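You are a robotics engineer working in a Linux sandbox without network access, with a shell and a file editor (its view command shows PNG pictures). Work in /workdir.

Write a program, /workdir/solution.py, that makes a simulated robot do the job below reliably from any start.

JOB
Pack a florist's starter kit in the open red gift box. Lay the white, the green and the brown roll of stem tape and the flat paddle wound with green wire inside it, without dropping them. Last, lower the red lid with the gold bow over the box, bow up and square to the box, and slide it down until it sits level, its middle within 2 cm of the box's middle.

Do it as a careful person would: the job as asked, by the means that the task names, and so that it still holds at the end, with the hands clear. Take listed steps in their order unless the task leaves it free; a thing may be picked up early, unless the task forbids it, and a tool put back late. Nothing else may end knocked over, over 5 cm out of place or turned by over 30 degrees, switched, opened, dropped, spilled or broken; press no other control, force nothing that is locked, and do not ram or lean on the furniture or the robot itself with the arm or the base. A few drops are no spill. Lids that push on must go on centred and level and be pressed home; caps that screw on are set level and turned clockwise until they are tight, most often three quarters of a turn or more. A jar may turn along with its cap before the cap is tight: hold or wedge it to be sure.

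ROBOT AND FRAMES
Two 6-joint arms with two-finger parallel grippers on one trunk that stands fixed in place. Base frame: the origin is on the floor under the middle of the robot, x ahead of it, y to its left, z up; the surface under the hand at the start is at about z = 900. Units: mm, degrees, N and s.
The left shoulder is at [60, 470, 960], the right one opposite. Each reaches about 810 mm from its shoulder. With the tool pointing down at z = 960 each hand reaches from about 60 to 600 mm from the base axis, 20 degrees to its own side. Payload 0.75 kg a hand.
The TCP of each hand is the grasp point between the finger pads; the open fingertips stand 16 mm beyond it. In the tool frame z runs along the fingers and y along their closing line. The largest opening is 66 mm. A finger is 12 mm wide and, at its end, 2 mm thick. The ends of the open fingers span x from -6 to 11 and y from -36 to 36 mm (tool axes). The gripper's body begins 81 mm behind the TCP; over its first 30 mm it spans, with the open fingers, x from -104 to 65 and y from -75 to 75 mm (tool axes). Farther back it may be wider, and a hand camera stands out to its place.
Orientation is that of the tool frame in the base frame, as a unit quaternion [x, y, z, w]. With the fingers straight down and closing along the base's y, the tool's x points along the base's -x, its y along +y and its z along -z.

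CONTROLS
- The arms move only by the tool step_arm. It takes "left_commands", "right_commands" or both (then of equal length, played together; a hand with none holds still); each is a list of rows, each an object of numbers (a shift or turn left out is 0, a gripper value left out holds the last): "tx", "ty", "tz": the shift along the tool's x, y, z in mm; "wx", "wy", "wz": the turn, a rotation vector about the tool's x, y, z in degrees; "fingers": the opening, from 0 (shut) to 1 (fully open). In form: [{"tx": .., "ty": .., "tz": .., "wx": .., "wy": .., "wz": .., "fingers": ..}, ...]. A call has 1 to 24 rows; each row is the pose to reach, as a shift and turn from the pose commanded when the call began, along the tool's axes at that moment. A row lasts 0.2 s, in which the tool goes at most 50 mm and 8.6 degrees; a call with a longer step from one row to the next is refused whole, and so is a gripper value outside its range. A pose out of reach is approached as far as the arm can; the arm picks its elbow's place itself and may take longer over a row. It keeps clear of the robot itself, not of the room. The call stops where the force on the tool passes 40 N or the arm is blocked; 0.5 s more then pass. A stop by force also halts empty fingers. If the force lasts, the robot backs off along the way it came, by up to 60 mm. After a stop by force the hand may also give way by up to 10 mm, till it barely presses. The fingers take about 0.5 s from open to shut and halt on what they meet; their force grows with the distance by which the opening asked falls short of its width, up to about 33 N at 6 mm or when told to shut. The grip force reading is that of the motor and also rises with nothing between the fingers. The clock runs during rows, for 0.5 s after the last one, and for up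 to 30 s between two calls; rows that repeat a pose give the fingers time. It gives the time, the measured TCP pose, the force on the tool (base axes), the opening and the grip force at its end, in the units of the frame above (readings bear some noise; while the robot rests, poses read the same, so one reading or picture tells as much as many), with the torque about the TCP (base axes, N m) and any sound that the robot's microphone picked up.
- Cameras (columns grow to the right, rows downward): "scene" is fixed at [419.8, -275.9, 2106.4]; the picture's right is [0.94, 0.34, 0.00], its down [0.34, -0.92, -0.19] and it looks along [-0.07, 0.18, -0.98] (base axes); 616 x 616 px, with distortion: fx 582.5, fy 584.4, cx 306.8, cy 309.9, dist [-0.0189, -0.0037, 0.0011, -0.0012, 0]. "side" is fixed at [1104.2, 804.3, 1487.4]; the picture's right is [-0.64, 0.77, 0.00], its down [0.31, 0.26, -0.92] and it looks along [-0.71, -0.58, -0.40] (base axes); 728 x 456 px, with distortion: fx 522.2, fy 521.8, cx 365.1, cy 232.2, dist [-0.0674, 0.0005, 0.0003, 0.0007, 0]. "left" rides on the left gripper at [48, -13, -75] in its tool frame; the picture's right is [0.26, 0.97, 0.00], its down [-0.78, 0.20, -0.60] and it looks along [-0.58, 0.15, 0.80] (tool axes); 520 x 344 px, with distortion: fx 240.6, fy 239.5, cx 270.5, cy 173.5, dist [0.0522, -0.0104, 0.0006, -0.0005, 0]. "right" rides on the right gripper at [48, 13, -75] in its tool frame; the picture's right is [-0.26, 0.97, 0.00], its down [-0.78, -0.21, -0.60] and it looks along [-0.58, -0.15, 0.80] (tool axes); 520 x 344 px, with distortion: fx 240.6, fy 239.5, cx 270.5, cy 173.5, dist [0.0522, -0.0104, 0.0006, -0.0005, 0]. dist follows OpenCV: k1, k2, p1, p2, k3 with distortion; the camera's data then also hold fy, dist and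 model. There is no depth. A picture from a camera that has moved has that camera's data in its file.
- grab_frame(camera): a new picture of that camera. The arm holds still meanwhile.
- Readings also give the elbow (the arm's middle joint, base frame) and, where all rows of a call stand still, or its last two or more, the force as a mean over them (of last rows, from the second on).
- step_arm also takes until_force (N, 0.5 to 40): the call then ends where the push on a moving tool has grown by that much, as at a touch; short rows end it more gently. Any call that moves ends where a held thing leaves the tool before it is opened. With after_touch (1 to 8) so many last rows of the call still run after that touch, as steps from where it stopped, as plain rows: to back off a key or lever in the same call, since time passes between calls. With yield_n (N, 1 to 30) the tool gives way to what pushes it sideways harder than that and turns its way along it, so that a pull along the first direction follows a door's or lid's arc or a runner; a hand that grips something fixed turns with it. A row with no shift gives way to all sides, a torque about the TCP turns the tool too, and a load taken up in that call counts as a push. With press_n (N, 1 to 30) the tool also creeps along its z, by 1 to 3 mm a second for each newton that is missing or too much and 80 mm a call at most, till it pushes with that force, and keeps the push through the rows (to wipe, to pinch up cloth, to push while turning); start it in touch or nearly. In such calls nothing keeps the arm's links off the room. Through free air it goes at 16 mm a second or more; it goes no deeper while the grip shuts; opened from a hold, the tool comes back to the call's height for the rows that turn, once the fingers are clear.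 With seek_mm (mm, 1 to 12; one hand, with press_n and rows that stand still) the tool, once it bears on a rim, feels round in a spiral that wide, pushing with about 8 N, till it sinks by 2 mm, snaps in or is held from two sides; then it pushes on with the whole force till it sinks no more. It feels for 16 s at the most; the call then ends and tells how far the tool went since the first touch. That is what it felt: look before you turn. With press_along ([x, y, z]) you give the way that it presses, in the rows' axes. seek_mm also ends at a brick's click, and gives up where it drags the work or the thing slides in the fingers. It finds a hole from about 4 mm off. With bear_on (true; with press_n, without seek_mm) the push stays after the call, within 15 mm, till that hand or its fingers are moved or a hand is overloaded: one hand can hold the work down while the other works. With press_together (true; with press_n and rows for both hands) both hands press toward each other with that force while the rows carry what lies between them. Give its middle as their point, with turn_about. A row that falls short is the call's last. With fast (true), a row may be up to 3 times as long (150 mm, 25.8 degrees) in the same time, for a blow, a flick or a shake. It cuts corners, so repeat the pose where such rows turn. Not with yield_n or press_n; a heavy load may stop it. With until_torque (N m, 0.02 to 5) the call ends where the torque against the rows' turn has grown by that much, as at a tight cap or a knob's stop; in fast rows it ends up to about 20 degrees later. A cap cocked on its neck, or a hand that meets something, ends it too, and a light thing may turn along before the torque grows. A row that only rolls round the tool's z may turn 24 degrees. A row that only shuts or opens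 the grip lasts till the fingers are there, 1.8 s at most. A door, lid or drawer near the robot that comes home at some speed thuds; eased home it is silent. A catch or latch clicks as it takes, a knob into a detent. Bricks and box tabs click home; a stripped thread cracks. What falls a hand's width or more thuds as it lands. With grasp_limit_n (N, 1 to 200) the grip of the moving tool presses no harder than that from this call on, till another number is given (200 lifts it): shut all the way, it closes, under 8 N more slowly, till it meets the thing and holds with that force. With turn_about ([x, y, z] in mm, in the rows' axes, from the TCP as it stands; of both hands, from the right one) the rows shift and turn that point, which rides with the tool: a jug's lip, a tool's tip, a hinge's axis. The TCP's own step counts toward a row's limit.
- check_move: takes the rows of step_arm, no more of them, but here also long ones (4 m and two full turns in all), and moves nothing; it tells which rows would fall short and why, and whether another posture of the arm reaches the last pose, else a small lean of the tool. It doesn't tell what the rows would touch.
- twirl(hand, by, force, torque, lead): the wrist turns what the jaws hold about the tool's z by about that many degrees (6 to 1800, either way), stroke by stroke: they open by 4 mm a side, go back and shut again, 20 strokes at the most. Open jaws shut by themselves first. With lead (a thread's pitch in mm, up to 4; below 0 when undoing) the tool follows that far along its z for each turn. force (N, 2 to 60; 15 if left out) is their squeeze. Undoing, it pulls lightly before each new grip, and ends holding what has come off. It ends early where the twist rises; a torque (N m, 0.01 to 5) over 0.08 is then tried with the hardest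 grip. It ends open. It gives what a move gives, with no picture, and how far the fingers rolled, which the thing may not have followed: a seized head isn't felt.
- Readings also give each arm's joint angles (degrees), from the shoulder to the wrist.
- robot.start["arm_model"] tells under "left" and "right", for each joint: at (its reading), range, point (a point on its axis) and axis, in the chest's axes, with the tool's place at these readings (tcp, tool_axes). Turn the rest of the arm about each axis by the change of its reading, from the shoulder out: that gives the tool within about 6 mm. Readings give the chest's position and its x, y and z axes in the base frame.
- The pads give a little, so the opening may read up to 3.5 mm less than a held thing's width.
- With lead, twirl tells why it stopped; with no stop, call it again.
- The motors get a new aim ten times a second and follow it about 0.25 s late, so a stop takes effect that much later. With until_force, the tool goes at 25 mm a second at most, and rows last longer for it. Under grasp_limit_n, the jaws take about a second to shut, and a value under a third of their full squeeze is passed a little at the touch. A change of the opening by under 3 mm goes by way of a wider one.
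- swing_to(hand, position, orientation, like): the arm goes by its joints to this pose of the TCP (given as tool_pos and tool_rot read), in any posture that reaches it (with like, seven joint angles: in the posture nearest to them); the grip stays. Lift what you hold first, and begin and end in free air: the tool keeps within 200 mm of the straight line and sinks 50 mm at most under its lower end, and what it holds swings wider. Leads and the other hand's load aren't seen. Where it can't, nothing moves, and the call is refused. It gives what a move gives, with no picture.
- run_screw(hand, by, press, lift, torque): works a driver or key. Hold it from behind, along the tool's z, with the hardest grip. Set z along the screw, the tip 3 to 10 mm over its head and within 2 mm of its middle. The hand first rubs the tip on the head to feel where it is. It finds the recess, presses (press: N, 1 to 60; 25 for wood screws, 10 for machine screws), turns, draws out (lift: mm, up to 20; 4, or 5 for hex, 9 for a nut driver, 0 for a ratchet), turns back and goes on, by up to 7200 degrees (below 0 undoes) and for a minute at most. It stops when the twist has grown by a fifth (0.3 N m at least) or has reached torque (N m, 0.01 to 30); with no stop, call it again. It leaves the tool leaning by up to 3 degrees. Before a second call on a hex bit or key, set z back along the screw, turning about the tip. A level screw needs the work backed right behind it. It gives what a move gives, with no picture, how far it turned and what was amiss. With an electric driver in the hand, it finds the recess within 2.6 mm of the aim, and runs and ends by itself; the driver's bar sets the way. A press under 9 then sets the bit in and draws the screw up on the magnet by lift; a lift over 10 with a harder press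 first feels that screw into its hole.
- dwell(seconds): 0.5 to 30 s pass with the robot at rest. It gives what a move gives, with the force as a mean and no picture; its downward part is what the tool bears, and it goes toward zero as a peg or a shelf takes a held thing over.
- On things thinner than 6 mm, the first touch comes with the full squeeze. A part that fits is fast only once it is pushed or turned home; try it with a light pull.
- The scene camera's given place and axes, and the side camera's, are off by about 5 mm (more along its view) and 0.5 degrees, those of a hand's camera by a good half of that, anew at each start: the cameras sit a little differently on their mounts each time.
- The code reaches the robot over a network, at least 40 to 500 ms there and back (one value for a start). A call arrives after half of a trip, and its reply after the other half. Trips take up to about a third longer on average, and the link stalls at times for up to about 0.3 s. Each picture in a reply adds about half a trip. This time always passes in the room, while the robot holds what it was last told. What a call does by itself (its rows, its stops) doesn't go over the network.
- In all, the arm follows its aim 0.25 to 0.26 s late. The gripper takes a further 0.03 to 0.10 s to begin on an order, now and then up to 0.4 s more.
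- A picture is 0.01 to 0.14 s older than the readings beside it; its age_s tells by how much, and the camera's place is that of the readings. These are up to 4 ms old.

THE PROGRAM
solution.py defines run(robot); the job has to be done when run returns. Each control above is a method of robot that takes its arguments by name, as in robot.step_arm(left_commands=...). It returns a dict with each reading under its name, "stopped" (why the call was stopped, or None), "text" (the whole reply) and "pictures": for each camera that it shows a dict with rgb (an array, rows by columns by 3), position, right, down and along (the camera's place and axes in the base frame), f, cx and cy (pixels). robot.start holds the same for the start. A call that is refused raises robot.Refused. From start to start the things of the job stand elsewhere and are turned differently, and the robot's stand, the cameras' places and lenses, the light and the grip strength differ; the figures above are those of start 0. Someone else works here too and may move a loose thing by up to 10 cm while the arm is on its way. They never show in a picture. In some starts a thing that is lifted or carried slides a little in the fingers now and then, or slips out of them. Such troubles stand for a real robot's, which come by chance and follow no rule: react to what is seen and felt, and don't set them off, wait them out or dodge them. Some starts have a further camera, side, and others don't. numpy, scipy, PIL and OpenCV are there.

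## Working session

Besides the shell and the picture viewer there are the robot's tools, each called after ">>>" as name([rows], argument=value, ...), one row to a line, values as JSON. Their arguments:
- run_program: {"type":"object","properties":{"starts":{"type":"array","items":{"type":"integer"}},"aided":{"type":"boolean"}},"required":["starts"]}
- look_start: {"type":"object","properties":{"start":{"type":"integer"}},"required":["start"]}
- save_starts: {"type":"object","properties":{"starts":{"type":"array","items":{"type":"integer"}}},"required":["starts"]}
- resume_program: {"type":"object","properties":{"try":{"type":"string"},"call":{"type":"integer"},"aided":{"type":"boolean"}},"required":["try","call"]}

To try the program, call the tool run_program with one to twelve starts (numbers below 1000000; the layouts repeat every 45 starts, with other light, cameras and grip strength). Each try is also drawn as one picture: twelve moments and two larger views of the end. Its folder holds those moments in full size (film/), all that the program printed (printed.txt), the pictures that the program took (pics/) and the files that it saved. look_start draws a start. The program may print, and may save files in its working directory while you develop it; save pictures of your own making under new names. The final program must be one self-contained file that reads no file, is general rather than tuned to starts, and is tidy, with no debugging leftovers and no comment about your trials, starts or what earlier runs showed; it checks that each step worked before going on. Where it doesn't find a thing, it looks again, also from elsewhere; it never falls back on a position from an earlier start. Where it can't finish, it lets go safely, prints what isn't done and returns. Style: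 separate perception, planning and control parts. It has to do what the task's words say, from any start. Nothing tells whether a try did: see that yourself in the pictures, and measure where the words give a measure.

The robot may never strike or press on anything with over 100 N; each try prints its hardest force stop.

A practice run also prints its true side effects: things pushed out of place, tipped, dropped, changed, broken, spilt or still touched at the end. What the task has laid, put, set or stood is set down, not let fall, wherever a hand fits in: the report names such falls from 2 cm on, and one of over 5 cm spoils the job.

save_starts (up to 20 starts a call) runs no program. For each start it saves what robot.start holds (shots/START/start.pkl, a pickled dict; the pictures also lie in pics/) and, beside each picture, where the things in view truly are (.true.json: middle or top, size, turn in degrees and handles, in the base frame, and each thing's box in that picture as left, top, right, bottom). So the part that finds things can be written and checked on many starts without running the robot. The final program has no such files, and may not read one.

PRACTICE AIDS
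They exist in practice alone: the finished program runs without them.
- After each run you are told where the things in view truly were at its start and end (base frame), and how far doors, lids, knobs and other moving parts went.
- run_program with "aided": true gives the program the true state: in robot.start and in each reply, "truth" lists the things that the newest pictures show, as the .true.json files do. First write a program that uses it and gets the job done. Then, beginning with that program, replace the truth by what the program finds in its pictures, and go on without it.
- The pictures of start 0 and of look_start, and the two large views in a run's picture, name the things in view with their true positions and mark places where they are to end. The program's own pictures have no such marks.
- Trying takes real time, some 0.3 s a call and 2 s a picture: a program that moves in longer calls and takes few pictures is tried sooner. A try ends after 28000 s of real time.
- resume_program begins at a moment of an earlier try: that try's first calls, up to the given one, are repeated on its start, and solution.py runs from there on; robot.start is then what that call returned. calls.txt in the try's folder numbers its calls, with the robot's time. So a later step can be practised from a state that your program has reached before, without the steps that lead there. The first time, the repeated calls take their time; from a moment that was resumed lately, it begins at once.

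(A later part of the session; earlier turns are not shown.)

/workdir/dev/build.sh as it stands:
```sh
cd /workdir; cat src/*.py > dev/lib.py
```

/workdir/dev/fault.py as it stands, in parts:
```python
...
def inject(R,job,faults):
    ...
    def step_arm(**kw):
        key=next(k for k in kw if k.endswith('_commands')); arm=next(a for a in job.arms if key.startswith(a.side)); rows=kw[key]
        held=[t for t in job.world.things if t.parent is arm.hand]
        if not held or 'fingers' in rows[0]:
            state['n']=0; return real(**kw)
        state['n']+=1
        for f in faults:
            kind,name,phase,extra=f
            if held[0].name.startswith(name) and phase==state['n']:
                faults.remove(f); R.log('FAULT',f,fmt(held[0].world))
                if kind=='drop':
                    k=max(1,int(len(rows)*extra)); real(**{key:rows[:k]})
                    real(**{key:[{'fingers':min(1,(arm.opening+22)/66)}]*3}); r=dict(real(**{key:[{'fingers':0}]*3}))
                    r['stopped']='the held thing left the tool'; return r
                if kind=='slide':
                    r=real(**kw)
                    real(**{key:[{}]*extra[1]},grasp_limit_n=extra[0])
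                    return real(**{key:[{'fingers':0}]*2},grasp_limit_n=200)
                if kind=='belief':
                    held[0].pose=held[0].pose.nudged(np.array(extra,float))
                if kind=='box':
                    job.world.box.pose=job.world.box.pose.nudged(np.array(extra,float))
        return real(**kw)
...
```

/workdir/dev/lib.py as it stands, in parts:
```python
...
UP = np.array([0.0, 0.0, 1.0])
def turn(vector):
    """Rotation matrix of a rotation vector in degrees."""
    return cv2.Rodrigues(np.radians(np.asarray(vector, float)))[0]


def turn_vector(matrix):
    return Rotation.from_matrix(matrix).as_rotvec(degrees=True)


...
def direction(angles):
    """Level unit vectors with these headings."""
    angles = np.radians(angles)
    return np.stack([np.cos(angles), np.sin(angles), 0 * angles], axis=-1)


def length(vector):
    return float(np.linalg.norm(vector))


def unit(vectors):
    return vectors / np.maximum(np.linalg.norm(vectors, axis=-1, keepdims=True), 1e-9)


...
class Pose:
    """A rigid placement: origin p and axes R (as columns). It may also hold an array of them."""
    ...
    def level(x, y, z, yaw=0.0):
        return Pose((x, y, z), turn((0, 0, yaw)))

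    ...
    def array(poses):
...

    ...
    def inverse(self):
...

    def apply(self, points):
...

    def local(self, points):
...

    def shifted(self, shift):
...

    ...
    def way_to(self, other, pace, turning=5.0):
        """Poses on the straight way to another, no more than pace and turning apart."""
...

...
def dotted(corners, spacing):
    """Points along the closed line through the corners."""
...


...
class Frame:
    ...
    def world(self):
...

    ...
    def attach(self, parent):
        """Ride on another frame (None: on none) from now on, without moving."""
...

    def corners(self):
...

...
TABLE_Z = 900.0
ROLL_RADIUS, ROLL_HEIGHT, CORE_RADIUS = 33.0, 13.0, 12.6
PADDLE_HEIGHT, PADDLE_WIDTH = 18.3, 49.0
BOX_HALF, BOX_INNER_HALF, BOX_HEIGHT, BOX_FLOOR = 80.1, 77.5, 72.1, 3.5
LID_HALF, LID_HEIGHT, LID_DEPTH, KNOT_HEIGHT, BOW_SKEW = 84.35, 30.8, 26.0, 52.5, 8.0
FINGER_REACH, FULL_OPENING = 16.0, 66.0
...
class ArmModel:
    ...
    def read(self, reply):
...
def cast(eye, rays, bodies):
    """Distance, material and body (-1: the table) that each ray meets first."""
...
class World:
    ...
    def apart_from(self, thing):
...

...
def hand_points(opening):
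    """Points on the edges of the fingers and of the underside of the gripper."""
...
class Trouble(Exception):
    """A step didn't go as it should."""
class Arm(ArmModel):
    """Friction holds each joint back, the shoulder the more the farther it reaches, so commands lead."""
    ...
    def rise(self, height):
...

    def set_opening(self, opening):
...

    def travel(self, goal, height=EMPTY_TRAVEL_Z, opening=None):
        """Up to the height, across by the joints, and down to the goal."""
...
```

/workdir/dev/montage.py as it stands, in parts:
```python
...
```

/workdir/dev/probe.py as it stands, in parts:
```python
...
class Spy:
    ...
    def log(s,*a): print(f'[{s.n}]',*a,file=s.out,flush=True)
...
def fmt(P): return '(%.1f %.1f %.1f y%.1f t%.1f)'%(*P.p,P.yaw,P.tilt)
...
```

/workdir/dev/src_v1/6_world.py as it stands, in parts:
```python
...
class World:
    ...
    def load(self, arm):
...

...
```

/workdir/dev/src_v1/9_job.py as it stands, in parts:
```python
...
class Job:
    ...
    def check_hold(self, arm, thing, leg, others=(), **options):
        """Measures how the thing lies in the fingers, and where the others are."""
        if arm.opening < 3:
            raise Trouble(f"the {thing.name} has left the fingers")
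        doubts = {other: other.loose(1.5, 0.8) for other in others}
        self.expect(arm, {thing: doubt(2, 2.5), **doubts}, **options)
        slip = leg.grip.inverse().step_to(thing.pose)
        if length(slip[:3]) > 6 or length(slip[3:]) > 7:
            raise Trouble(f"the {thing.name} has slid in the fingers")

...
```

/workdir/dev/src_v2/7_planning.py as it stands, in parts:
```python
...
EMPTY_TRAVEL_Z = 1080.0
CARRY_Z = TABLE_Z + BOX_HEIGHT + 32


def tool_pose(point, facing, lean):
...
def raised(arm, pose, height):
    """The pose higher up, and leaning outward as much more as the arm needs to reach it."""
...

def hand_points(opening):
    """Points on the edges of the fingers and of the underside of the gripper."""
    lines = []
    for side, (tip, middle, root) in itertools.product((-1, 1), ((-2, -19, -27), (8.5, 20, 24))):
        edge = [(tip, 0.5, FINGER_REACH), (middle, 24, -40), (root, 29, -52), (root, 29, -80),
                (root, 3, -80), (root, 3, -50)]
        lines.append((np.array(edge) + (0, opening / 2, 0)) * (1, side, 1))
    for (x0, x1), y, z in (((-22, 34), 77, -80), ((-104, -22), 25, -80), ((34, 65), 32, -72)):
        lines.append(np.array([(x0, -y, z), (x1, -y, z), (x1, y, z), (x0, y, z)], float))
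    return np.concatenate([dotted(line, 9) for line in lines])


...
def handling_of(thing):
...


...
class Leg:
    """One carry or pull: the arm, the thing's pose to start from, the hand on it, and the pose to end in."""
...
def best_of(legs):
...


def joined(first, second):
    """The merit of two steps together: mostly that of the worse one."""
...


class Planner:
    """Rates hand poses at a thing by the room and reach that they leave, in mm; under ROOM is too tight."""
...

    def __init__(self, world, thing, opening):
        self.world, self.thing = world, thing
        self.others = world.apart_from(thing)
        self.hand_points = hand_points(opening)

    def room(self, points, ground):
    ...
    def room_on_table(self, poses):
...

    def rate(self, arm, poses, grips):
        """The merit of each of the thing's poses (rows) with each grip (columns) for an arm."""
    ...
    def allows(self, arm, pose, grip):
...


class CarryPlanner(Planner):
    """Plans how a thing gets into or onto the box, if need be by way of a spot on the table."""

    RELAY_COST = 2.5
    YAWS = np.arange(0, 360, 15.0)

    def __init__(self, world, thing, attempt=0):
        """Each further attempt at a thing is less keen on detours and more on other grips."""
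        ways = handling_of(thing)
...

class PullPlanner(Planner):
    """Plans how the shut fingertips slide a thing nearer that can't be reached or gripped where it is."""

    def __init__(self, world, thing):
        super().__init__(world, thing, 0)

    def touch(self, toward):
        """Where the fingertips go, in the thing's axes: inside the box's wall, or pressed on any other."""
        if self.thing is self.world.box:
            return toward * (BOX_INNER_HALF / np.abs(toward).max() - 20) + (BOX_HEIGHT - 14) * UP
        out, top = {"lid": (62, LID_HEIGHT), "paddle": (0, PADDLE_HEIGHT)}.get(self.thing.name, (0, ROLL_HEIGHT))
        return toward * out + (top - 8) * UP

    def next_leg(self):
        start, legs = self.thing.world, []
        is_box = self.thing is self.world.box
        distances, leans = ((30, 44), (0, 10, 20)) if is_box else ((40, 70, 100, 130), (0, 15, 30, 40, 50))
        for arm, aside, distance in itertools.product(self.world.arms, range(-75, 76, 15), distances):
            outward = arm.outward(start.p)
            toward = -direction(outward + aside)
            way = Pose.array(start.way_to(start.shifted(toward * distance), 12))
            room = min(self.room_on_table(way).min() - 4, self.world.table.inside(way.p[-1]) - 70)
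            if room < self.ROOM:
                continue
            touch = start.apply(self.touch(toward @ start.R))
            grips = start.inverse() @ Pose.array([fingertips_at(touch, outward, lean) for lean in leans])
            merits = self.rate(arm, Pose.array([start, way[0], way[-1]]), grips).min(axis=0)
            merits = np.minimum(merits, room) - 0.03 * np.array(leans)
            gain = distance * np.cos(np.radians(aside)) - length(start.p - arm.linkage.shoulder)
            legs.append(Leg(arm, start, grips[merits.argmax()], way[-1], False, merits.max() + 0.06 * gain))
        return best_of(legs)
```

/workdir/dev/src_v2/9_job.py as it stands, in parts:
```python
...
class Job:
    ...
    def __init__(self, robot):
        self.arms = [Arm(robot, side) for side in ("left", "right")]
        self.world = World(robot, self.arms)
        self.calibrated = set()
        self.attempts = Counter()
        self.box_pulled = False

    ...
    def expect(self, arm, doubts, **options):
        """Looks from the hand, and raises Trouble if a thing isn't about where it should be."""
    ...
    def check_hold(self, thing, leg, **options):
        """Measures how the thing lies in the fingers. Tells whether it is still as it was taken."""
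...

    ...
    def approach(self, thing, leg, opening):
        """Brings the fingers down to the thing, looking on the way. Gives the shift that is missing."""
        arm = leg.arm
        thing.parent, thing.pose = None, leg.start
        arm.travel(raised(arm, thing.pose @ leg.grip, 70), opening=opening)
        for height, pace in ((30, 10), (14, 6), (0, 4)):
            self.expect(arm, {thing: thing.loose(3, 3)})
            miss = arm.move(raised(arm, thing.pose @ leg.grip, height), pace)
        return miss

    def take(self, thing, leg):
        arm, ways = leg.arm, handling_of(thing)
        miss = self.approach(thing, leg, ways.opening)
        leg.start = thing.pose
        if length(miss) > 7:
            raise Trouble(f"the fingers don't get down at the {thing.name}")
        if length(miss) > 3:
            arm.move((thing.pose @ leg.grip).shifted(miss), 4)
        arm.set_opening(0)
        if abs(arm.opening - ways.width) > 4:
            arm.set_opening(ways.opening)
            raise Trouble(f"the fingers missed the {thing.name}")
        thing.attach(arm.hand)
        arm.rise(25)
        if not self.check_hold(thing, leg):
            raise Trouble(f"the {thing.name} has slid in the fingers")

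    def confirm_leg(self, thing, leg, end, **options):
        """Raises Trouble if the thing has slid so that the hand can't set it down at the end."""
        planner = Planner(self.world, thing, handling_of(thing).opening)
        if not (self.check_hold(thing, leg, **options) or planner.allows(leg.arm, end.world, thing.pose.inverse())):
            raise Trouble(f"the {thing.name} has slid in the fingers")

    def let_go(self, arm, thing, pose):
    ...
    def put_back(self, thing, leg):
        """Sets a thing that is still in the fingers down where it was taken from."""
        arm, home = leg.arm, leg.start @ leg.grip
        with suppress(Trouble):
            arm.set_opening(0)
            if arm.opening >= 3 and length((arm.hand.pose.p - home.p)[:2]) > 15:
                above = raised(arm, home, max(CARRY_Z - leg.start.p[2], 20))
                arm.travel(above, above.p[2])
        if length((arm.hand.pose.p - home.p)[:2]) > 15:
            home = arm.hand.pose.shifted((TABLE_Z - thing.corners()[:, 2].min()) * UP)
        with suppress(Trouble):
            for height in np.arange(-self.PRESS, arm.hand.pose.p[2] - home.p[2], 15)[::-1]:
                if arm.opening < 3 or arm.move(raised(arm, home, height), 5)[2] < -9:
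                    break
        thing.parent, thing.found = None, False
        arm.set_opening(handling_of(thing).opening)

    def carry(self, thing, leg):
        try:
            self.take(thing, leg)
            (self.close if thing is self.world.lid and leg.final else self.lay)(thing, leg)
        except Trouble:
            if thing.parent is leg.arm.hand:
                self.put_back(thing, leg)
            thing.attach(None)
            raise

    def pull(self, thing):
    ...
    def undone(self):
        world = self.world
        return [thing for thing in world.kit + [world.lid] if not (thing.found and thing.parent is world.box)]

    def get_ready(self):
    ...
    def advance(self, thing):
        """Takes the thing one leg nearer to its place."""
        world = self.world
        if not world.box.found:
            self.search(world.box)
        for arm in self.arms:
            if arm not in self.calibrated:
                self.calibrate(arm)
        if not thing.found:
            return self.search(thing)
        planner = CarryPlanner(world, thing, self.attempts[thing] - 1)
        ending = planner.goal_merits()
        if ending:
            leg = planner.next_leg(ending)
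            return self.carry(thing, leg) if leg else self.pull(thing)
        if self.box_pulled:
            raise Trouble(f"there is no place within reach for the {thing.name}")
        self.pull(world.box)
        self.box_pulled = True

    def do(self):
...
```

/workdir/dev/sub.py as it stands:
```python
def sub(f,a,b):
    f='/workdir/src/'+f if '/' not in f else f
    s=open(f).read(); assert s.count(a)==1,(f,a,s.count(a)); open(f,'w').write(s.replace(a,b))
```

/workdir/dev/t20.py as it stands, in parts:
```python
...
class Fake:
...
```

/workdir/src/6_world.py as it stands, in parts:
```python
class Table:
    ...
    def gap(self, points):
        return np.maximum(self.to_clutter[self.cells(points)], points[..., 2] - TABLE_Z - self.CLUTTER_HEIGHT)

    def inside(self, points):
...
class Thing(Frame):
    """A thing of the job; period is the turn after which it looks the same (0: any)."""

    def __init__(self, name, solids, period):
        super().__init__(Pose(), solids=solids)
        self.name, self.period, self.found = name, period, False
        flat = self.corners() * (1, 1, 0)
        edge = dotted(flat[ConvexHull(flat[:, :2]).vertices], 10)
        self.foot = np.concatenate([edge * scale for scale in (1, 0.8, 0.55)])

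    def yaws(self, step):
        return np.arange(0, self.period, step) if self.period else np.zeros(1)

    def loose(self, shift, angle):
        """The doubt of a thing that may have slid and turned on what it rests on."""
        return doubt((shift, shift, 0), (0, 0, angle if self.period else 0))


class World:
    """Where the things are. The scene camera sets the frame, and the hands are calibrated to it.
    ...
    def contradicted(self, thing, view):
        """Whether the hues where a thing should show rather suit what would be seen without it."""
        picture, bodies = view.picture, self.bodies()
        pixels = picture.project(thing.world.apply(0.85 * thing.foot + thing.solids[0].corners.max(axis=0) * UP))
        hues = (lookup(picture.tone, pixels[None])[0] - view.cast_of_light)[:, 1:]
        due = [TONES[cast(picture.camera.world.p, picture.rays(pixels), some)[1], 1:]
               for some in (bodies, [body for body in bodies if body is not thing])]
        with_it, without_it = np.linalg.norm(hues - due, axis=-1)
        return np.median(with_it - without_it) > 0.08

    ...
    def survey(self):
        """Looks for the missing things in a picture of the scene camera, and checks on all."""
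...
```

```bash
cd /workdir/dev; python - <<'E'
from sub import sub
sub('6_world.py','''        return np.maximum(self.to_clutter[self.cells(points)], points[..., 2] - TABLE_Z - self.CLUTTER_HEIGHT)
''','''        """How far the points are from the clutter; zero for those under the table's top."""
        heights = points[..., 2] - TABLE_Z
        return np.maximum(self.to_clutter[self.cells(points)], heights - self.CLUTTER_HEIGHT) * (heights > 0)
''')
sub('9_job.py','''        self.calibrated = set()
''','''        self.calibrated, self.fallen = set(), set()
''')
sub('9_job.py','''        thing.parent, thing.pose = None, leg.start
        arm.travel(raised(arm, thing.pose @ leg.grip, 70), opening=opening)
        for height, pace in ((30, 10), (14, 6), (0, 4)):
            self.expect(arm, {thing: thing.loose(3, 3)})
''','''        thing.parent, thing.pose = None, leg.start
        propped = thing is not self.world.box and (thing.pose.tilt > 3 or thing.pose.p[2] > TABLE_Z + 6)
        arm.travel(raised(arm, thing.pose @ leg.grip, 70), opening=opening)
        for height, pace in ((30, 10), (14, 6), (0, 4)):
            self.expect(arm, {thing: thing.loose(3, 3) + World.ASKEW * propped})
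''')
sub('9_job.py','''        thing.attach(arm.hand)
        arm.rise(25)
''','''        thing.attach(arm.hand)
        self.fallen.discard(thing)
        arm.rise(25)
''')
sub('9_job.py','''        thing.parent, thing.found = None, False
        arm.set_opening(''','''        if arm.opening < 3:
            self.fallen.add(thing)
        thing.parent, thing.found = None, False
        arm.set_opening(''')
sub('9_job.py','''                self.put_back(thing, leg)
            thing.attach(None)
            raise
''','''                self.put_back(thing, leg)
            raise
''')
sub('9_job.py','''        world = self.world
        return [thing for thing in world.kit + [world.lid] if not (thing.found and thing.parent is world.box)]
''','''        """What isn't in its place, or fell there, in the order of the job."""
        return [thing for thing in self.world.kit + [self.world.lid]
                if not thing.found or thing.parent is not self.world.box or thing in self.fallen]
''')
sub('9_job.py','''        ending = planner.goal_merits()
        if ending:
            leg = planner.next_leg(ending)
            return self.carry(thing, leg) if leg else self.pull(thing)
        if self.box_pulled:
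            raise Trouble(f"there is no place within reach for the {thing.name}")
        self.pull(world.box)
        self.box_pulled = True
''','''        leg = planner.next_leg()
        if thing.parent is world.box and (leg is None or self.attempts[thing] > self.ATTEMPTS / 2):
            print(f"The {thing.name} fell into its place and can't be laid anew.")
            self.fallen.discard(thing)
        elif leg:
            self.carry(thing, leg)
        elif planner.ending:
            self.pull(thing)
        elif not self.box_pulled:
            self.pull(world.box)
            self.box_pulled = True
        else:
            raise Trouble(f"there is no place within reach for the {thing.name}")
''')
s=open('/workdir/src/7_planning.py').read()
a=s.index('class CarryPlanner'); b=s.index('class PullPlanner')
new='''class Pile:
    """The height of what lies in the box, on a grid in the box's axes."""

    CELL, HALF = 2.0, 46

    def __init__(self, box, packed):
        self.frame = box.world
        cells = np.indices((2 * self.HALF + 1,) * 2).reshape(2, -1).T - self.HALF
        floor = self.frame.apply(np.c_[self.CELL * cells, np.full(len(cells), BOX_FLOOR)])
        eye = self.frame.p + 1e5 * UP
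        rays = unit(floor - eye)
        heights = np.maximum(eye[2] + cast(eye, rays, packed)[0] * rays[:, 2], floor[:, 2])
        self.heights = heights.reshape(2 * self.HALF + 1, -1)
        self.wary_heights = cv2.dilate(self.heights, cv2.getStructuringElement(cv2.MORPH_ELLIPSE, (7, 7)))

    def lowered(self, thing, pose):
        """The pose come to rest on what is under it, and how far it is from tipping off."""
        points = pose.apply(thing.foot)
        cells = np.rint(self.frame.local(points)[:, :2] / self.CELL).astype(int) + self.HALF
        cells = tuple(np.clip(cells, 0, 2 * self.HALF).T)
        top = self.wary_heights[cells].max()
        levers = (points - pose.p)[self.heights[cells] > top - 2]
        footing = (levers @ direction(YAWS).T).max(axis=0).min() if len(levers) else 0
        return pose.shifted((top - pose.p[2]) * UP), max(footing, -10)


class CarryPlanner(Planner):
    """Plans how a thing gets into or onto the box, if need be by way of a spot on the table.

    Each further attempt at a thing is less keen on detours and more on other grips."""

    RELAY_COST = 2.5

    def __init__(self, world, thing, attempt):
        ways = handling_of(thing)
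        super().__init__(world, thing, ways.opening)
        self.grips, self.relay_cost = ways.grips, self.RELAY_COST * (1 + attempt)
        whims = np.random.default_rng(attempt).random(len(ways.costs))
        self.costs = ways.costs + whims * np.clip(attempt - 2, 0, 4)
        goals = self.lid_goals() if thing is world.lid else self.packing_goals()
        for least in (self.ROOM, -np.inf):
            self.goals = [goal for goal in goals if goal[1] >= least]
            self.ending = self.goal_merits()
            if self.ending:
                break

    def alike(self, pose):
        """The poses in which the thing would lie just as in this one."""
        yaws = np.arange(0, 360, self.thing.period) if self.thing.period else YAWS
        return [pose @ Pose.level(0, 0, 0, yaw) for yaw in yaws]

    def lid_goals(self):
        """The lid square on the box, as high as where it has to be level, with the most it may merit."""
        return [(self.world.box.world @ Pose.level(0, 0, BOX_HEIGHT, yaw), self.AMPLE) for yaw in YAWS[::6]]

    def packing_goals(self):
        """Poses in the box, on its floor or on what lies there, with the most that each may merit."""
        box, thing, goals = self.world.box, self.thing, []
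        packed = [other for other in self.others if other.parent is box]
        pile = Pile(box, packed)
        spots = [xy for xy in itertools.product(range(-42, 43, 7), repeat=2) if packed or length(xy) < 26]
        for spot, yaw in itertools.product(spots + [other.pose.p[:2] for other in packed], thing.yaws(15)):
            pose, footing = pile.lowered(thing, box.world @ Pose.level(*spot, 0, yaw))
            room = box.gap(pose.apply(thing.foot) + UP, pose.p[2] + 1.5).min()
            if room >= self.ROOM and pose.p[2] + thing.height < TABLE_Z + BOX_HEIGHT - 3:
                merit = min(0.45 * footing - 4, room) - 0.08 * max(length(spot) - 12, 0)
                goals += [(goal, merit) for goal in self.alike(pose)]
        return goals

    def table_spots(self):
        """Spots between the arms, each as poses turned all round, with the most that these may merit."""
        radius = np.linalg.norm(self.thing.foot, axis=1).max()
        spots = np.array([(x, y, TABLE_Z) for x in range(290, 640, 35) for y in range(-315, 316, 35)], float)
        for spot in spots[self.world.table.inside(spots) > 0.7 * radius + 25]:
            poses = Pose.array([Pose.level(*spot, yaw) for yaw in YAWS])
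            room = self.room_on_table(poses) - 4
            if room.max() >= self.ROOM:
                yield poses, np.where(room >= self.ROOM, room, -np.inf)

    def merits_at(self, arm, poses, limits):
        return np.minimum(self.rate(arm, poses, self.grips), np.array(limits)[:, None])

    def goal_merits(self):
        """For each arm that reaches a goal, the merit of each goal with each grip."""
        if not self.goals:
            return {}
        poses, limits = zip(*self.goals)
        merits = {arm: self.merits_at(arm, Pose.array(poses), limits) for arm in self.world.arms}
        return {arm: merit for arm, merit in merits.items() if merit.max() > -np.inf}

    def onward_merits(self, poses):
        """What the last leg would merit if the thing lay in each of these poses, which go all round."""
        merits = [joined(ending.max(axis=0), self.rate(arm, poses, self.grips)) - self.costs
                  for arm, ending in self.ending.items()]
        turns = len(self.alike(Pose()))
        return np.tile(np.max(merits, axis=(0, 2)).reshape(turns, -1).max(axis=0), turns)

    def next_leg(self):
        """The best leg to a goal, or to a spot from where a goal can be reached."""
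        starts = Pose.array(self.alike(self.thing.world))
        taking = {arm: self.rate(arm, starts, self.grips) for arm in self.world.arms}

        def best_leg(arm, ends, merits, final):
            merits = joined(taking[arm].max(axis=0), merits) - self.costs - self.relay_cost * (not final)
            end, grip = np.unravel_index(merits.argmax(), merits.shape)
            start = starts[taking[arm][:, grip].argmax()]
            return Leg(arm, start, self.grips[grip], ends[end], final, merits.max())

        legs = [best_leg(arm, [pose for pose, _ in self.goals], self.ending[arm], True) for arm in self.ending]
        takers = [arm for arm in taking if taking[arm].max() > -np.inf]
        if takers and legs and max(leg.merit for leg in legs) < self.AMPLE - self.relay_cost - 1.5:
            for poses, room in self.table_spots():
                limits = np.minimum(self.onward_merits(poses), room)
                if limits.max() - self.relay_cost > max(leg.merit for leg in legs):
                    legs += [best_leg(arm, poses, self.merits_at(arm, poses, limits), False) for arm in takers]
        return best_of(legs)


'''
open('/workdir/src/7_planning.py','w').write(s[:a]+new+s[b:])
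sub('7_planning.py','''CARRY_Z = TABLE_Z + BOX_HEIGHT + 32
''','''CARRY_Z = TABLE_Z + BOX_HEIGHT + 32
YAWS = np.arange(0, 360, 15.0)
''')
sub('7_planning.py','((30, 44), (0, 10, 20))','((26, 38), (0, 10, 20))')
sub('7_planning.py','''        out, top = {"lid": (62, LID_HEIGHT), "paddle": (0, PADDLE_HEIGHT)}.get(self.thing.name, (0, ROLL_HEIGHT))
        return toward * out + (top - 8) * UP
''','''        return toward * 62 * (self.thing is self.world.lid) + (self.thing.height - 8) * UP
''')
sub('6_world.py','''        self.name, self.period, self.found = name, period, False
''','''        self.name, self.period, self.found = name, period, False
        self.height = solids[0].corners[:, 2].max()
''')
sub('6_world.py','0.85 * thing.foot + thing.solids[0].corners.max(axis=0) * UP','0.85 * thing.foot + thing.height * UP')
sub('6_world.py','''    """A thing of the job; period is the turn after which it looks the same (0: any)."""''','''    """A thing of the job. Period: the turn after which it looks the same (0: any). Height: of its main face."""''')
E
sh build.sh; cat > t22.py <<'E'
"""replay plans after surveys: compare with the logged plan"""
from t20 import *
import re,io,contextlib
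for d in sys.argv[1:]:
    L=open(d+'/log.txt').read().split('\n'); print(d)
    for f in sorted(glob.glob(d+'/st/*survey.pkl'))[1:]:
        n=int(f.split('/')[-1][:3]); old=[l for l in L if l.startswith(f'[{n}] ===') or l.startswith(f'[{n}] TROUBLE there')]
        if not old or ' lid' in old[0] or 'TROUBLE' in old[0]: continue
        b,fr,truth=pickle.load(open(f,'rb')); w=pickle.loads(b)[0]; w.robot=Fake(fr); w.table=1
        for t in w.things: t.height=t.solids[0].corners[:,2].max()
        w.survey(); t=next((t for t in w.kit if t.parent is not w.box),None)
        if t is None or not t.found: continue
        t0=time.time(); p=CarryPlanner(w,t,0); l=p.next_leg()
        print('   old',old[0][:130]); print('   new',' '*13,t.name,l and f'{l.arm.side} lean {180-l.grip.tilt:.0f} final {l.final} merit {l.merit:.1f} end {fmt(l.end)}',len(p.goals),'%.0fs'%(time.time()-t0),flush=True)
E
R=/workdir/runs; python t22.py $R/016_start65 $R/016_start74 $R/016_start71 $R/018_start91 $R/018_start100 $R/018_start98 $R/014_start18
```

```text
/workdir/runs/016_start65
   old [35] === PLAN green roll left lean 27 final True merit 1.6 end (489.8 -9.2 916.6 y-19.8 t0.0) stretch 300 576 8s
   new               green roll left lean 27 final True merit 1.6 end (489.8 -9.2 916.6 y-19.8 t0.0) 456 4s
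   old [57] === PLAN brown roll right lean 32 final True merit 4.6 end (490.2 -8.8 929.7 y70.1 t0.0) stretch 534 552 7s
   new               brown roll right lean 32 final True merit 4.6 end (490.2 -8.8 929.7 y70.1 t0.0) 504 4s
   old [79] === PLAN paddle right lean 32 final True merit 5.3 end (497.5 -9.4 943.1 y70.1 t0.0) stretch 461 554 0s
   new               paddle right lean 39 final True merit 5.0 end (497.5 -9.3 943.1 y85.1 t0.0) 174 1s
/workdir/runs/016_start74
   old [35] === PLAN green roll left lean 32 final True merit 2.9 end (490.1 11.8 916.6 y-85.5 t0.0) stretch 367 565 5s
   new               green roll left lean 32 final True merit 2.9 end (490.1 11.8 916.6 y-85.5 t0.0) 504 4s
   old [56] === PLAN brown roll left lean 32 final True merit 2.3 end (491.4 -2.0 929.7 y-55.5 t0.0) stretch 468 571 8s
   new               brown roll left lean 22 final True merit 1.9 end (489.2 25.9 929.7 y-55.5 t0.0) 432 4s
   old [77] === PLAN paddle right lean 32 final True merit 5.5 end (491.3 -2.2 942.8 y34.5 t0.0) stretch 384 550 0s
   new               paddle right lean 32 final True merit 5.5 end (491.3 -2.2 942.8 y34.5 t0.0) 380 1s
/workdir/runs/016_start71
   old [20] === PLAN white roll left lean 22 final True merit 4.0 end (489.9 23.9 903.5 y-80.5 t0.0) stretch 467 563 0s
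   new               white roll left lean 22 final True merit 4.0 end (489.9 23.9 903.5 y-80.5 t0.0) 1080 3s
   old [41] === PLAN green roll left lean 32 final True merit 4.7 end (491.2 16.6 916.6 y-80.5 t0.0) stretch 291 544 8s
   new               green roll left lean 32 final True merit 4.7 end (491.2 16.6 916.6 y-80.5 t0.0) 456 4s
   old [62] === PLAN brown roll left lean 32 final True merit 4.9 end (491.3 16.4 929.7 y-80.5 t0.0) stretch 454 549 5s
   new               brown roll left lean 32 final True merit 4.9 end (491.3 16.4 929.7 y-80.5 t0.0) 456 4s
   old [84] === PLAN paddle right lean 32 final True merit 5.4 end (493.4 15.7 942.8 y54.5 t0.0) stretch 336 550 0s
   new               paddle right lean 32 final True merit 5.4 end (493.4 15.7 942.8 y54.5 t0.0) 288 1s
/workdir/runs/018_start91
   old [34] === PLAN green roll left lean 32 final True merit 4.7 end (547.1 86.5 916.6 y-73.0 t0.0) stretch 257 548 4s
   new               green roll left lean 32 final True merit 4.7 end (547.1 86.5 916.6 y-73.0 t0.0) 456 3s
   old [56] === PLAN brown roll left lean 32 final True merit 4.6 end (554.2 88.3 929.7 y-58.1 t0.0) stretch 319 548 3s
   new               brown roll left lean 32 final True merit 4.6 end (554.2 88.3 929.7 y-58.1 t0.0) 408 3s
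   old [75] === PULL box left lean 20 final False merit -27.0 end (517.3 100.6 900.0 y16.9 t0.0) stretch 536 496 1s
   new               paddle right lean 0 final False merit -5.7 end (325.0 -175.0 900.0 y120.0 t0.0) 870 4s
/workdir/runs/018_start100
   old [32] === PLAN green roll left lean 17 final True merit -0.4 end (544.8 73.2 903.5 y-79.1 t0.0) stretch 418 583 3s
   new               green roll left lean 17 final True merit -0.4 end (544.8 73.2 903.5 y-79.1 t0.0) 4080 3s
   old [53] === PULL box left lean 20 final False merit -28.1 end (530.7 88.9 900.0 y16.8 t0.0) stretch 537 497 1s
   new               brown roll left lean 27 final True merit -4.4 end (569.6 69.9 934.2 y-73.2 t0.0) 4104 3s
/workdir/runs/018_start98
   old [37] === PLAN white roll right lean 12 final True merit 5.4 end (452.3 -73.4 903.5 y29.9 t0.0) stretch 545 536 0s
   new               white roll right lean 12 final True merit 5.4 end (452.3 -73.4 903.5 y29.9 t0.0) 1080 2s
   old [59] === PLAN green roll left lean 0 final False merit 5.1 end (325.0 35.0 900.0 y0.0 t0.0) stretch 452 523 3s
   new               green roll left lean 0 final False merit 5.1 end (325.0 35.0 900.0 y0.0 t0.0) 408 3s
   old [80] === PLAN green roll right lean 12 final True merit 7.5 end (453.5 -70.0 916.6 y74.8 t0.0) stretch 540 542 0s
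   new               green roll right lean 12 final True merit 7.5 end (453.5 -70.0 916.6 y74.8 t0.0) 408 1s
   old [102] === PLAN brown roll right lean 0 final True merit 6.6 end (409.2 -125.7 903.5 y89.8 t0.0) stretch 474 535 0s
   new               brown roll right lean 0 final True merit 4.9 end (451.3 -76.8 929.7 y-45.2 t0.0) 432 5s
   old [126] === PLAN paddle right lean 10 final True merit 6.5 end (446.5 -77.4 929.7 y14.6 t0.0) stretch 356 550 0s
   new               paddle right lean 10 final True merit 6.1 end (446.5 -77.4 929.7 y-0.4 t0.0) 132 1s
/workdir/runs/014_start18
   old [25] === PLAN white roll left lean 32 final False merit -4.3 end (570.0 315.0 900.0 y0.0 t0.0) stretch 575 436 4s
   new               white roll left lean 32 final False merit -1.8 end (570.0 315.0 900.0 y0.0 t0.0) 1080 4s
   old [46] === PLAN white roll left lean 22 final True merit 3.2 end (582.1 117.7 903.5 y0.4 t0.0) stretch 475 570 0s
   new               white roll left lean 22 final True merit 3.2 end (582.1 117.7 903.5 y0.4 t0.0) 1080 3s
   old [67] === PLAN green roll left lean 32 final True merit 4.6 end (590.3 113.6 916.6 y0.7 t0.0) stretch 316 553 3s
   new               green roll left lean 32 final True merit 4.6 end (590.3 113.5 916.6 y0.7 t0.0) 456 3s
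   old [88] === PLAN brown roll left lean 32 final True merit 4.6 end (590.8 106.3 929.7 y-14.4 t0.0) stretch 334 551 3s
   new               brown roll left lean 32 final True merit 4.6 end (590.8 106.3 929.7 y-14.3 t0.0) 432 3s
   old [109] === PLAN paddle right lean 25 final False merit 2.1 end (360.0 -35.0 900.0 y120.0 t0.0) stretch 535 513 5s
   new               paddle right lean 25 final False merit 1.9 end (360.0 -35.0 900.0 y120.0 t0.0) 216 6s
   old [131] === PLAN paddle left lean 32 final True merit 5.3 end (592.0 111.4 942.8 y-44.3 t0.0) stretch 489 555 0s
   new               paddle left lean 32 final True merit 5.1 end (590.8 106.2 942.8 y-44.3 t0.0) 216 1s
```

```bash
cd /workdir; sed -n '/^\[44\]/,/^\[49\]/p' runs/018_start100/log.txt | cut -c1-200; python dev/montage.py v/a.png 2 0.8 runs/018_start100/an/044_look.jpg runs/018_start100/an/049_look.jpg
```

```text
[44] look box:129/135 lid:5/5 white:81/90 green:154/161 paddle:22/28 c3 dh [1.6 0.7 0.9 -0.2 -0.1 -0.0] green d[0.2 -0.0 -0.2 -0.1 -0.3 0.9] (549.0 72.6 1007.0 y-80.2 t10.9) T(548 89 z1000-1028 y-150 
[45]   miss [-0.9 -1.4 0.2 0.0 0.2 -0.1] F [-25.9 20.1 -6.2] w 21.9
[46]   miss [-2.3 -0.9 -10.8 0.7 1.2 -0.4] F [-5.5 5.4 9.1] w 22.1
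[47]   opening 39 38.8
[48]   miss [-0.3 0.1 -3.4 0.1 0.2 -0.1] F [11.5 -10.3 -0.4] w 38.9
[49] look box:69/160 lid:44/50 white:16/126 green:192/201 paddle:0/1 c37 dh [3.9 1.5 1.7 0.0 -0.7 -0.7] green d[5.8 0.6 10.3 -6.0 -13.5 2.2] (550.1 74.3 913.8 y-77.4 t14.8) T(545 89 z901-936 y-150 t14
```

View /workdir/v/a.png

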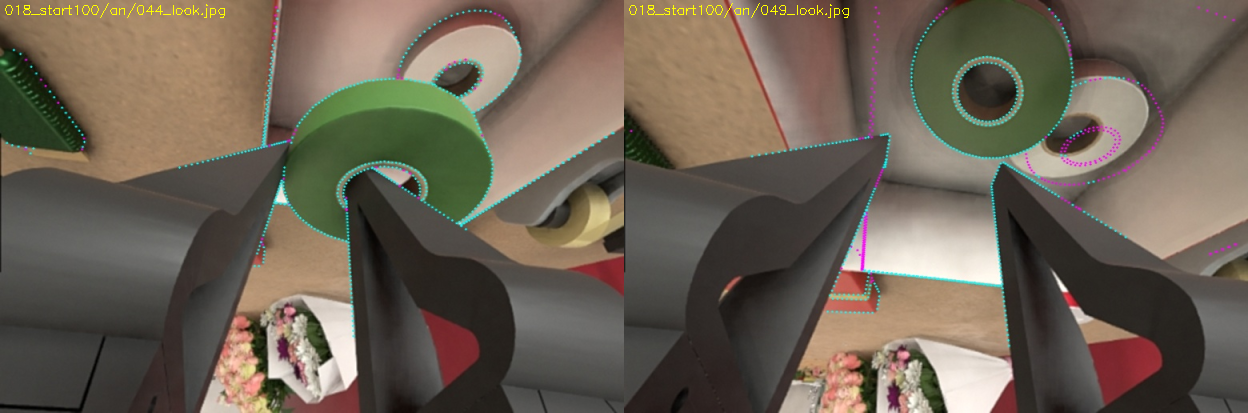

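```bash
cd /workdir/dev; python - <<'E'
from sub import sub
sub('7_planning.py','''    """Points on the edges of the fingers and of the underside of the gripper."""''','''    """Points on the edges of the fingers and under the gripper, too dense to slip through the box's wall."""''')
sub('7_planning.py','dotted(line, 9)','dotted(line, 6)')
sub('7_planning.py','''            room = box.gap(pose.apply(thing.foot) + UP, pose.p[2] + 1.5).min()
''','''            room = BOX_INNER_HALF - np.abs(box.world.local(pose.apply(thing.foot))[:, :2]).max()
''')
E
sh build.sh; R=/workdir/runs; /usr/bin/time -v python t22.py $R/016_start65 $R/016_start74 $R/018_start91 $R/018_start100 $R/018_start98 $R/016_start72 2>&1 | grep -v "^\s[A-LN-Z]\|Minor\|Major"
```

```text
bash: line 75: /usr/bin/time: No such file or directory
```

```bash
cd /workdir/dev; echo "import resource; print('MB',resource.getrusage(resource.RUSAGE_SELF).ru_maxrss/1000)" >> t22.py; R=/workdir/runs; python t22.py $R/016_start65 $R/016_start74 $R/018_start91 $R/018_start100 $R/016_start72 2>&1
```

```text
/workdir/runs/016_start65
   old [35] === PLAN green roll left lean 27 final True merit 1.6 end (489.8 -9.2 916.6 y-19.8 t0.0) stretch 300 576 8s
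   new               green roll left lean 27 final True merit 1.6 end (489.8 -9.2 916.6 y-19.8 t0.0) 456 5s
   old [57] === PLAN brown roll right lean 32 final True merit 4.6 end (490.2 -8.8 929.7 y70.1 t0.0) stretch 534 552 7s
   new               brown roll right lean 32 final True merit 4.3 end (490.2 -8.8 929.7 y70.1 t0.0) 504 7s
   old [79] === PLAN paddle right lean 32 final True merit 5.3 end (497.5 -9.4 943.1 y70.1 t0.0) stretch 461 554 0s
   new               paddle right lean 39 final True merit 5.0 end (497.5 -9.3 943.1 y85.1 t0.0) 174 1s
/workdir/runs/016_start74
   old [35] === PLAN green roll left lean 32 final True merit 2.9 end (490.1 11.8 916.6 y-85.5 t0.0) stretch 367 565 5s
   new               green roll left lean 32 final True merit 2.9 end (490.1 11.8 916.6 y-85.5 t0.0) 504 6s
   old [56] === PLAN brown roll left lean 32 final True merit 2.3 end (491.4 -2.0 929.7 y-55.5 t0.0) stretch 468 571 8s
   new               brown roll left lean 22 final True merit 2.1 end (482.8 18.4 929.7 y-55.5 t0.0) 432 6s
   old [77] === PLAN paddle right lean 32 final True merit 5.5 end (491.3 -2.2 942.8 y34.5 t0.0) stretch 384 550 0s
   new               paddle right lean 39 final True merit 5.2 end (491.8 -9.2 942.8 y19.5 t0.0) 380 1s
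/workdir/runs/018_start91
   old [34] === PLAN green roll left lean 32 final True merit 4.7 end (547.1 86.5 916.6 y-73.0 t0.0) stretch 257 548 4s
   new               green roll left lean 27 final True merit 4.3 end (544.6 91.7 916.6 y-73.0 t0.0) 456 3s
   old [56] === PLAN brown roll left lean 32 final True merit 4.6 end (554.2 88.3 929.7 y-58.1 t0.0) stretch 319 548 3s
   new               brown roll left lean 32 final True merit 4.4 end (547.5 86.3 929.7 y-73.1 t0.0) 408 4s
   old [75] === PULL box left lean 20 final False merit -27.0 end (517.3 100.6 900.0 y16.9 t0.0) stretch 536 496 1s
   new               paddle right lean 0 final False merit -5.7 end (325.0 -175.0 900.0 y120.0 t0.0) 870 4s
/workdir/runs/018_start100
   old [32] === PLAN green roll left lean 17 final True merit -0.4 end (544.8 73.2 903.5 y-79.1 t0.0) stretch 418 583 3s
   new               green roll left lean 17 final True merit -0.4 end (544.8 73.2 903.5 y-79.1 t0.0) 4080 4s
   old [53] === PULL box left lean 20 final False merit -28.1 end (530.7 88.9 900.0 y16.8 t0.0) stretch 537 497 1s
   new               brown roll left lean 27 final True merit -4.4 end (569.6 69.9 934.2 y-73.2 t0.0) 4104 5s
/workdir/runs/016_start72
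   old [35] === PLAN green roll left lean 27 final True merit 5.4 end (557.2 159.4 916.6 y-11.4 t0.0) stretch 357 543 0s
   new               green roll left lean 22 final True merit 5.3 end (550.4 162.0 916.6 y-11.4 t0.0) 432 1s
   old [56] === PLAN brown roll left lean 27 final True merit 6.7 end (557.7 159.7 929.7 y-26.5 t0.0) stretch 323 533 0s
   new               brown roll left lean 32 final True merit 6.1 end (557.7 160.7 929.7 y-11.5 t0.0) 432 1s
   old [77] === PLAN paddle left lean 25 final True merit 5.9 end (564.6 158.2 942.8 y-41.4 t0.0) stretch 537 550 0s
   new               paddle left lean 25 final True merit 5.5 end (557.8 159.6 942.8 y-56.4 t0.0) 176 1s
MB 231.24
```

```bash
cd /workdir/dev; cat > t23.py <<'E'
from t20 import *
b,fr,truth=pickle.load(open('/workdir/runs/018_start100/st/032_survey.pkl','rb')); w=pickle.loads(b)[0]; w.robot=Fake(fr); w.table=1
for t in w.things: t.height=t.solids[0].corners[:,2].max()
w.survey(); t=w.kit[1]; p=CarryPlanner(w,t,0); l=p.next_leg(); arm=l.arm
end=l.end@l.grip; above=raised(arm,end,CARRY_Z-l.end.p[2]); low=raised(arm,end,14)
for h in [above]+above.way_to(low,8)+low.way_to(end,4):
    pts=w.box.world.local(h.apply(hand_points(22))); m=pts[:,2]<BOX_HEIGHT; f=w.box.world.local((h@l.grip.inverse()).apply(t.foot)); k=f[:,2]<BOX_HEIGHT
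    print('z %.0f lean %.0f'%(h.p[2],180-h.tilt),'hand room %.1f'%(BOX_INNER_HALF-np.abs(pts[m,:2]).max() if m.any() else 99),'thing room %.1f'%(BOX_INNER_HALF-np.abs(f[k,:2]).max() if k.any() else 99),p.room(h.apply(p.hand_points),903.5))
print(w.box.world.local(l.end.p),w.box.world.local(end.p),w.box.world.R.T@end.R)
E
python t23.py
```

```text
z 1024 lean 25 hand room 99.0 thing room 99.0 15.0
z 1016 lean 25 hand room 99.0 thing room 99.0 15.0
z 1009 lean 24 hand room 99.0 thing room 99.0 15.0
z 1001 lean 23 hand room 99.0 thing room 99.0 9.10767581840625
z 993 lean 22 hand room 99.0 thing room 3.7 2.1643691437144525
z 985 lean 21 hand room 1.2 thing room 3.5 2.346966174259819
z 977 lean 21 hand room -3.7 thing room 3.3 2.5276072890358705
z 969 lean 20 hand room -6.0 thing room 3.1 2.7062498907628196
z 961 lean 19 hand room -10.6 thing room 2.9 2.882851853433678
z 953 lean 18 hand room -14.9 thing room 2.7 3.057371532248027
z 946 lean 18 hand room -16.9 thing room 2.6 3.229767773432215
z 938 lean 17 hand room -21.0 thing room 2.4 3.3999999239441507
z 934 lean 17 hand room -22.7 thing room 2.4 3.399999939155336
z 931 lean 17 hand room -24.3 thing room 2.4 3.399999954366521
z 927 lean 17 hand room -26.0 thing room 2.4 3.3999999695777063
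z 924 lean 17 hand room -26.0 thing room 2.4 3.3999999847888915
[-42.   21.    3.5] [-63.5   21.6   23.73] [[ 0.    1.   -0.  ]
 [ 0.96  0.   -0.29]
 [-0.29  0.   -0.96]]
```

```bash
cd /workdir/dev; python - <<'E'
from sub import sub
s=open('/workdir/src/7_planning.py').read()
a=s.index('def hand_points'); b=s.index('    for (x0, x1), y, z in')
new='''def hand_points(shut, opening):
    """Points round what the fingers sweep and under the gripper, too dense to pass through a wall."""
    lines, inner, outer = [], shut / 2, opening / 2
    for side, (tip, middle, root) in itertools.product((-1, 1), ((-2, -19, -27), (8.5, 20, 24))):
        edge = [(tip, inner, FINGER_REACH), (tip, outer + 0.5, FINGER_REACH), (middle, outer + 24, -40),
                (root, outer + 29, -52), (root, outer + 29, -80), (root, inner + 3, -80), (root, inner + 3, -50)]
        lines.append(np.array(edge) * (1, side, 1))
'''
open('/workdir/src/7_planning.py','w').write(s[:a]+new+s[b:])
sub('7_planning.py','''    def __init__(self, world, thing, opening):
        self.world, self.thing = world, thing
        self.others = world.apart_from(thing)
        self.hand_points = hand_points(opening)
''','''    def __init__(self, world, thing, shut=0.0, opening=0.0):
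        self.world, self.thing = world, thing
        self.others = world.apart_from(thing)
        self.hand_points = hand_points(shut, opening)
''')
sub('7_planning.py','super().__init__(world, thing, ways.opening)','super().__init__(world, thing, ways.width, ways.opening)')
sub('7_planning.py','''    def __init__(self, world, thing):
        super().__init__(world, thing, 0)

''','')
sub('9_job.py','''        planner = Planner(self.world, thing, handling_of(thing).opening)
        if not (self.check_hold(thing, leg, **options) or planner.allows(leg.arm, end.world, thing.pose.inverse())):
            raise Trouble(f"the {thing.name} has slid in the fingers")
''','''        if not self.check_hold(thing, leg, **options):
            ways = handling_of(thing)
            planner = Planner(self.world, thing, ways.width, ways.opening)
            if not planner.allows(leg.arm, end.world, thing.pose.inverse()):
                raise Trouble(f"the {thing.name} has slid in the fingers")
''')
E
sh build.sh; sed -i 's/hand_points(22)/hand_points(22,22)/' t23.py; python t23.py | tail -8; R=/workdir/runs; python t22.py $R/016_start74 $R/018_start100 2>&1; cat ../solution.py
```

```text
z 951 lean 33 hand room 24.2 thing room 30.6 10.974143215154058
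z 948 lean 33 hand room 20.2 thing room 30.5 9.454409793239464
z 944 lean 32 hand room -34.2 thing room 30.5 8.161038415127294
z 941 lean 32 hand room -34.1 thing room 30.4 6.025703930538093
z 937 lean 32 hand room -34.0 thing room 30.4 2.4940163991363438
[ 7.  14.  16.6] [-14.5   18.25  37.07] [[ 0.    1.   -0.  ]
 [ 0.85  0.   -0.53]
 [-0.53  0.   -0.85]]
/workdir/runs/016_start74
   old [35] === PLAN green roll left lean 32 final True merit 2.9 end (490.1 11.8 916.6 y-85.5 t0.0) stretch 367 565 5s
   new               green roll left lean 32 final True merit 2.9 end (490.1 11.8 916.6 y-85.5 t0.0) 504 6s
   old [56] === PLAN brown roll left lean 32 final True merit 2.3 end (491.4 -2.0 929.7 y-55.5 t0.0) stretch 468 571 8s
   new               brown roll left lean 22 final True merit 2.1 end (482.8 18.4 929.7 y-55.5 t0.0) 432 6s
   old [77] === PLAN paddle right lean 32 final True merit 5.5 end (491.3 -2.2 942.8 y34.5 t0.0) stretch 384 550 0s
   new               paddle right lean 39 final True merit 5.2 end (491.8 -9.2 942.8 y19.5 t0.0) 380 1s
/workdir/runs/018_start100
   old [32] === PLAN green roll left lean 17 final True merit -0.4 end (544.8 73.2 903.5 y-79.1 t0.0) stretch 418 583 3s
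   new               green roll left lean 32 final True merit -4.4 end (594.3 75.6 916.6 y-79.1 t0.0) 4080 6s
   old [53] === PULL box left lean 20 final False merit -28.1 end (530.7 88.9 900.0 y16.8 t0.0) stretch 537 497 1s
   new               brown roll left lean 27 final True merit -4.4 end (569.6 69.9 934.2 y-73.2 t0.0) 4104 5s
MB 234.608
import sys; sys.path.insert(0,'/workdir/dev')
from fault import *
F={91:[('drop','white',3,0.2),('drop','brown',2,0.8),('drop','lid',2,0.4)],
   92:[('drop','paddle',3,0.2),('drop','lid',3,0.5)],
   96:[('drop','green',3,0.1),('box','lid',2,(-20,25,0,0,0,-6))],
   97:[('drop','white',2,0.72),('drop','green',2,0.78),('drop','paddle',2,0.85),('drop','lid',2,0.65)],
   98:[('slide','white',2,(1,6)),('slide','brown',1,(2,6)),('slide','paddle',2,(1,6)),('slide','lid',2,(2,6))],
   100:[('drop','white',2,0.85),('drop','brown',2,0.7),('drop','lid',2,0.9)],
   }
def run(robot):
    R=Spy(robot); hook(R); Job.ROUNDS=24
    try:
        job=Job(R); inject(R,job,F.get(start_number(),[])); job.do()
    except Exception: R.log(traceback.format_exc()); traceback.print_exc()
```

```bash
cd /workdir; python - <<'E'
s=open('dev/fault.py').read()
a=s.index("                if kind=='slide':"); b=s.index("                if kind=='belief':")
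s=s[:a]+'''                if kind=='slide':
                    off=Pose(extra[:3],turn(extra[3:])); row=lambda P:dict(zip(Arm.ROW_KEYS,np.r_[P.p,turn_vector(P.R)].tolist()))
                    real(**{key:[{'fingers':min(1,(arm.opening+12)/66)}]*2}); real(**{key:[row(P) for P in Pose().way_to(off,4,4)]}); real(**{key:[{'fingers':0}]*2})
                    r=rows[-1]; last=off.inverse()@Pose([r[k] for k in Arm.ROW_KEYS[:3]],turn([r[k] for k in Arm.ROW_KEYS[3:]]))
                    return real(**{key:[row(P) for P in Pose().way_to(last,6,3)]})
'''+s[b:]
open('dev/fault.py','w').write(s)
s=open('solution.py').read()
a=s.index('F={'); b=s.index('def run')
s=s[:a]+'''F={91:[('drop','white',3,0.2),('drop','brown',2,0.8),('drop','lid',2,0.4)],
   96:[('drop','green',3,0.1),('drop','paddle',3,0.4),('drop','lid',3,0.1)],
   97:[('drop','white',2,0.72),('drop','green',2,0.78),('drop','lid',2,0.85)],
   98:[('slide','white',1,(0,0,-4,0,7,0)),('slide','brown',1,(0,0,-3,0,-14,0)),('slide','paddle',1,(8,0,-3,0,12,0)),('slide','lid',1,(3,0,-3,0,-6,0))],
   99:[('slide','green',1,(3,0,-2,0,-6,0)),('slide','paddle',1,(4,0,-2,0,-7,0)),('slide','lid',1,(0,0,-3,0,13,0)),('slide','lid',1,(2,0,-3,0,6,0))],
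   100:[('drop','white',2,0.85),('drop','brown',2,0.7),('drop','lid',2,0.9)],
   }
'''+s[b:]
open('solution.py','w').write(s)
E
cd dev; python -c "import fault; print('ok')"; grep -n "next_leg" probe.py
```

```text
ok
67:    for c in(CarryPlanner,PullPlanner): wrapm(c,'next_leg',leg,lambda *a,**k:time.time())
```

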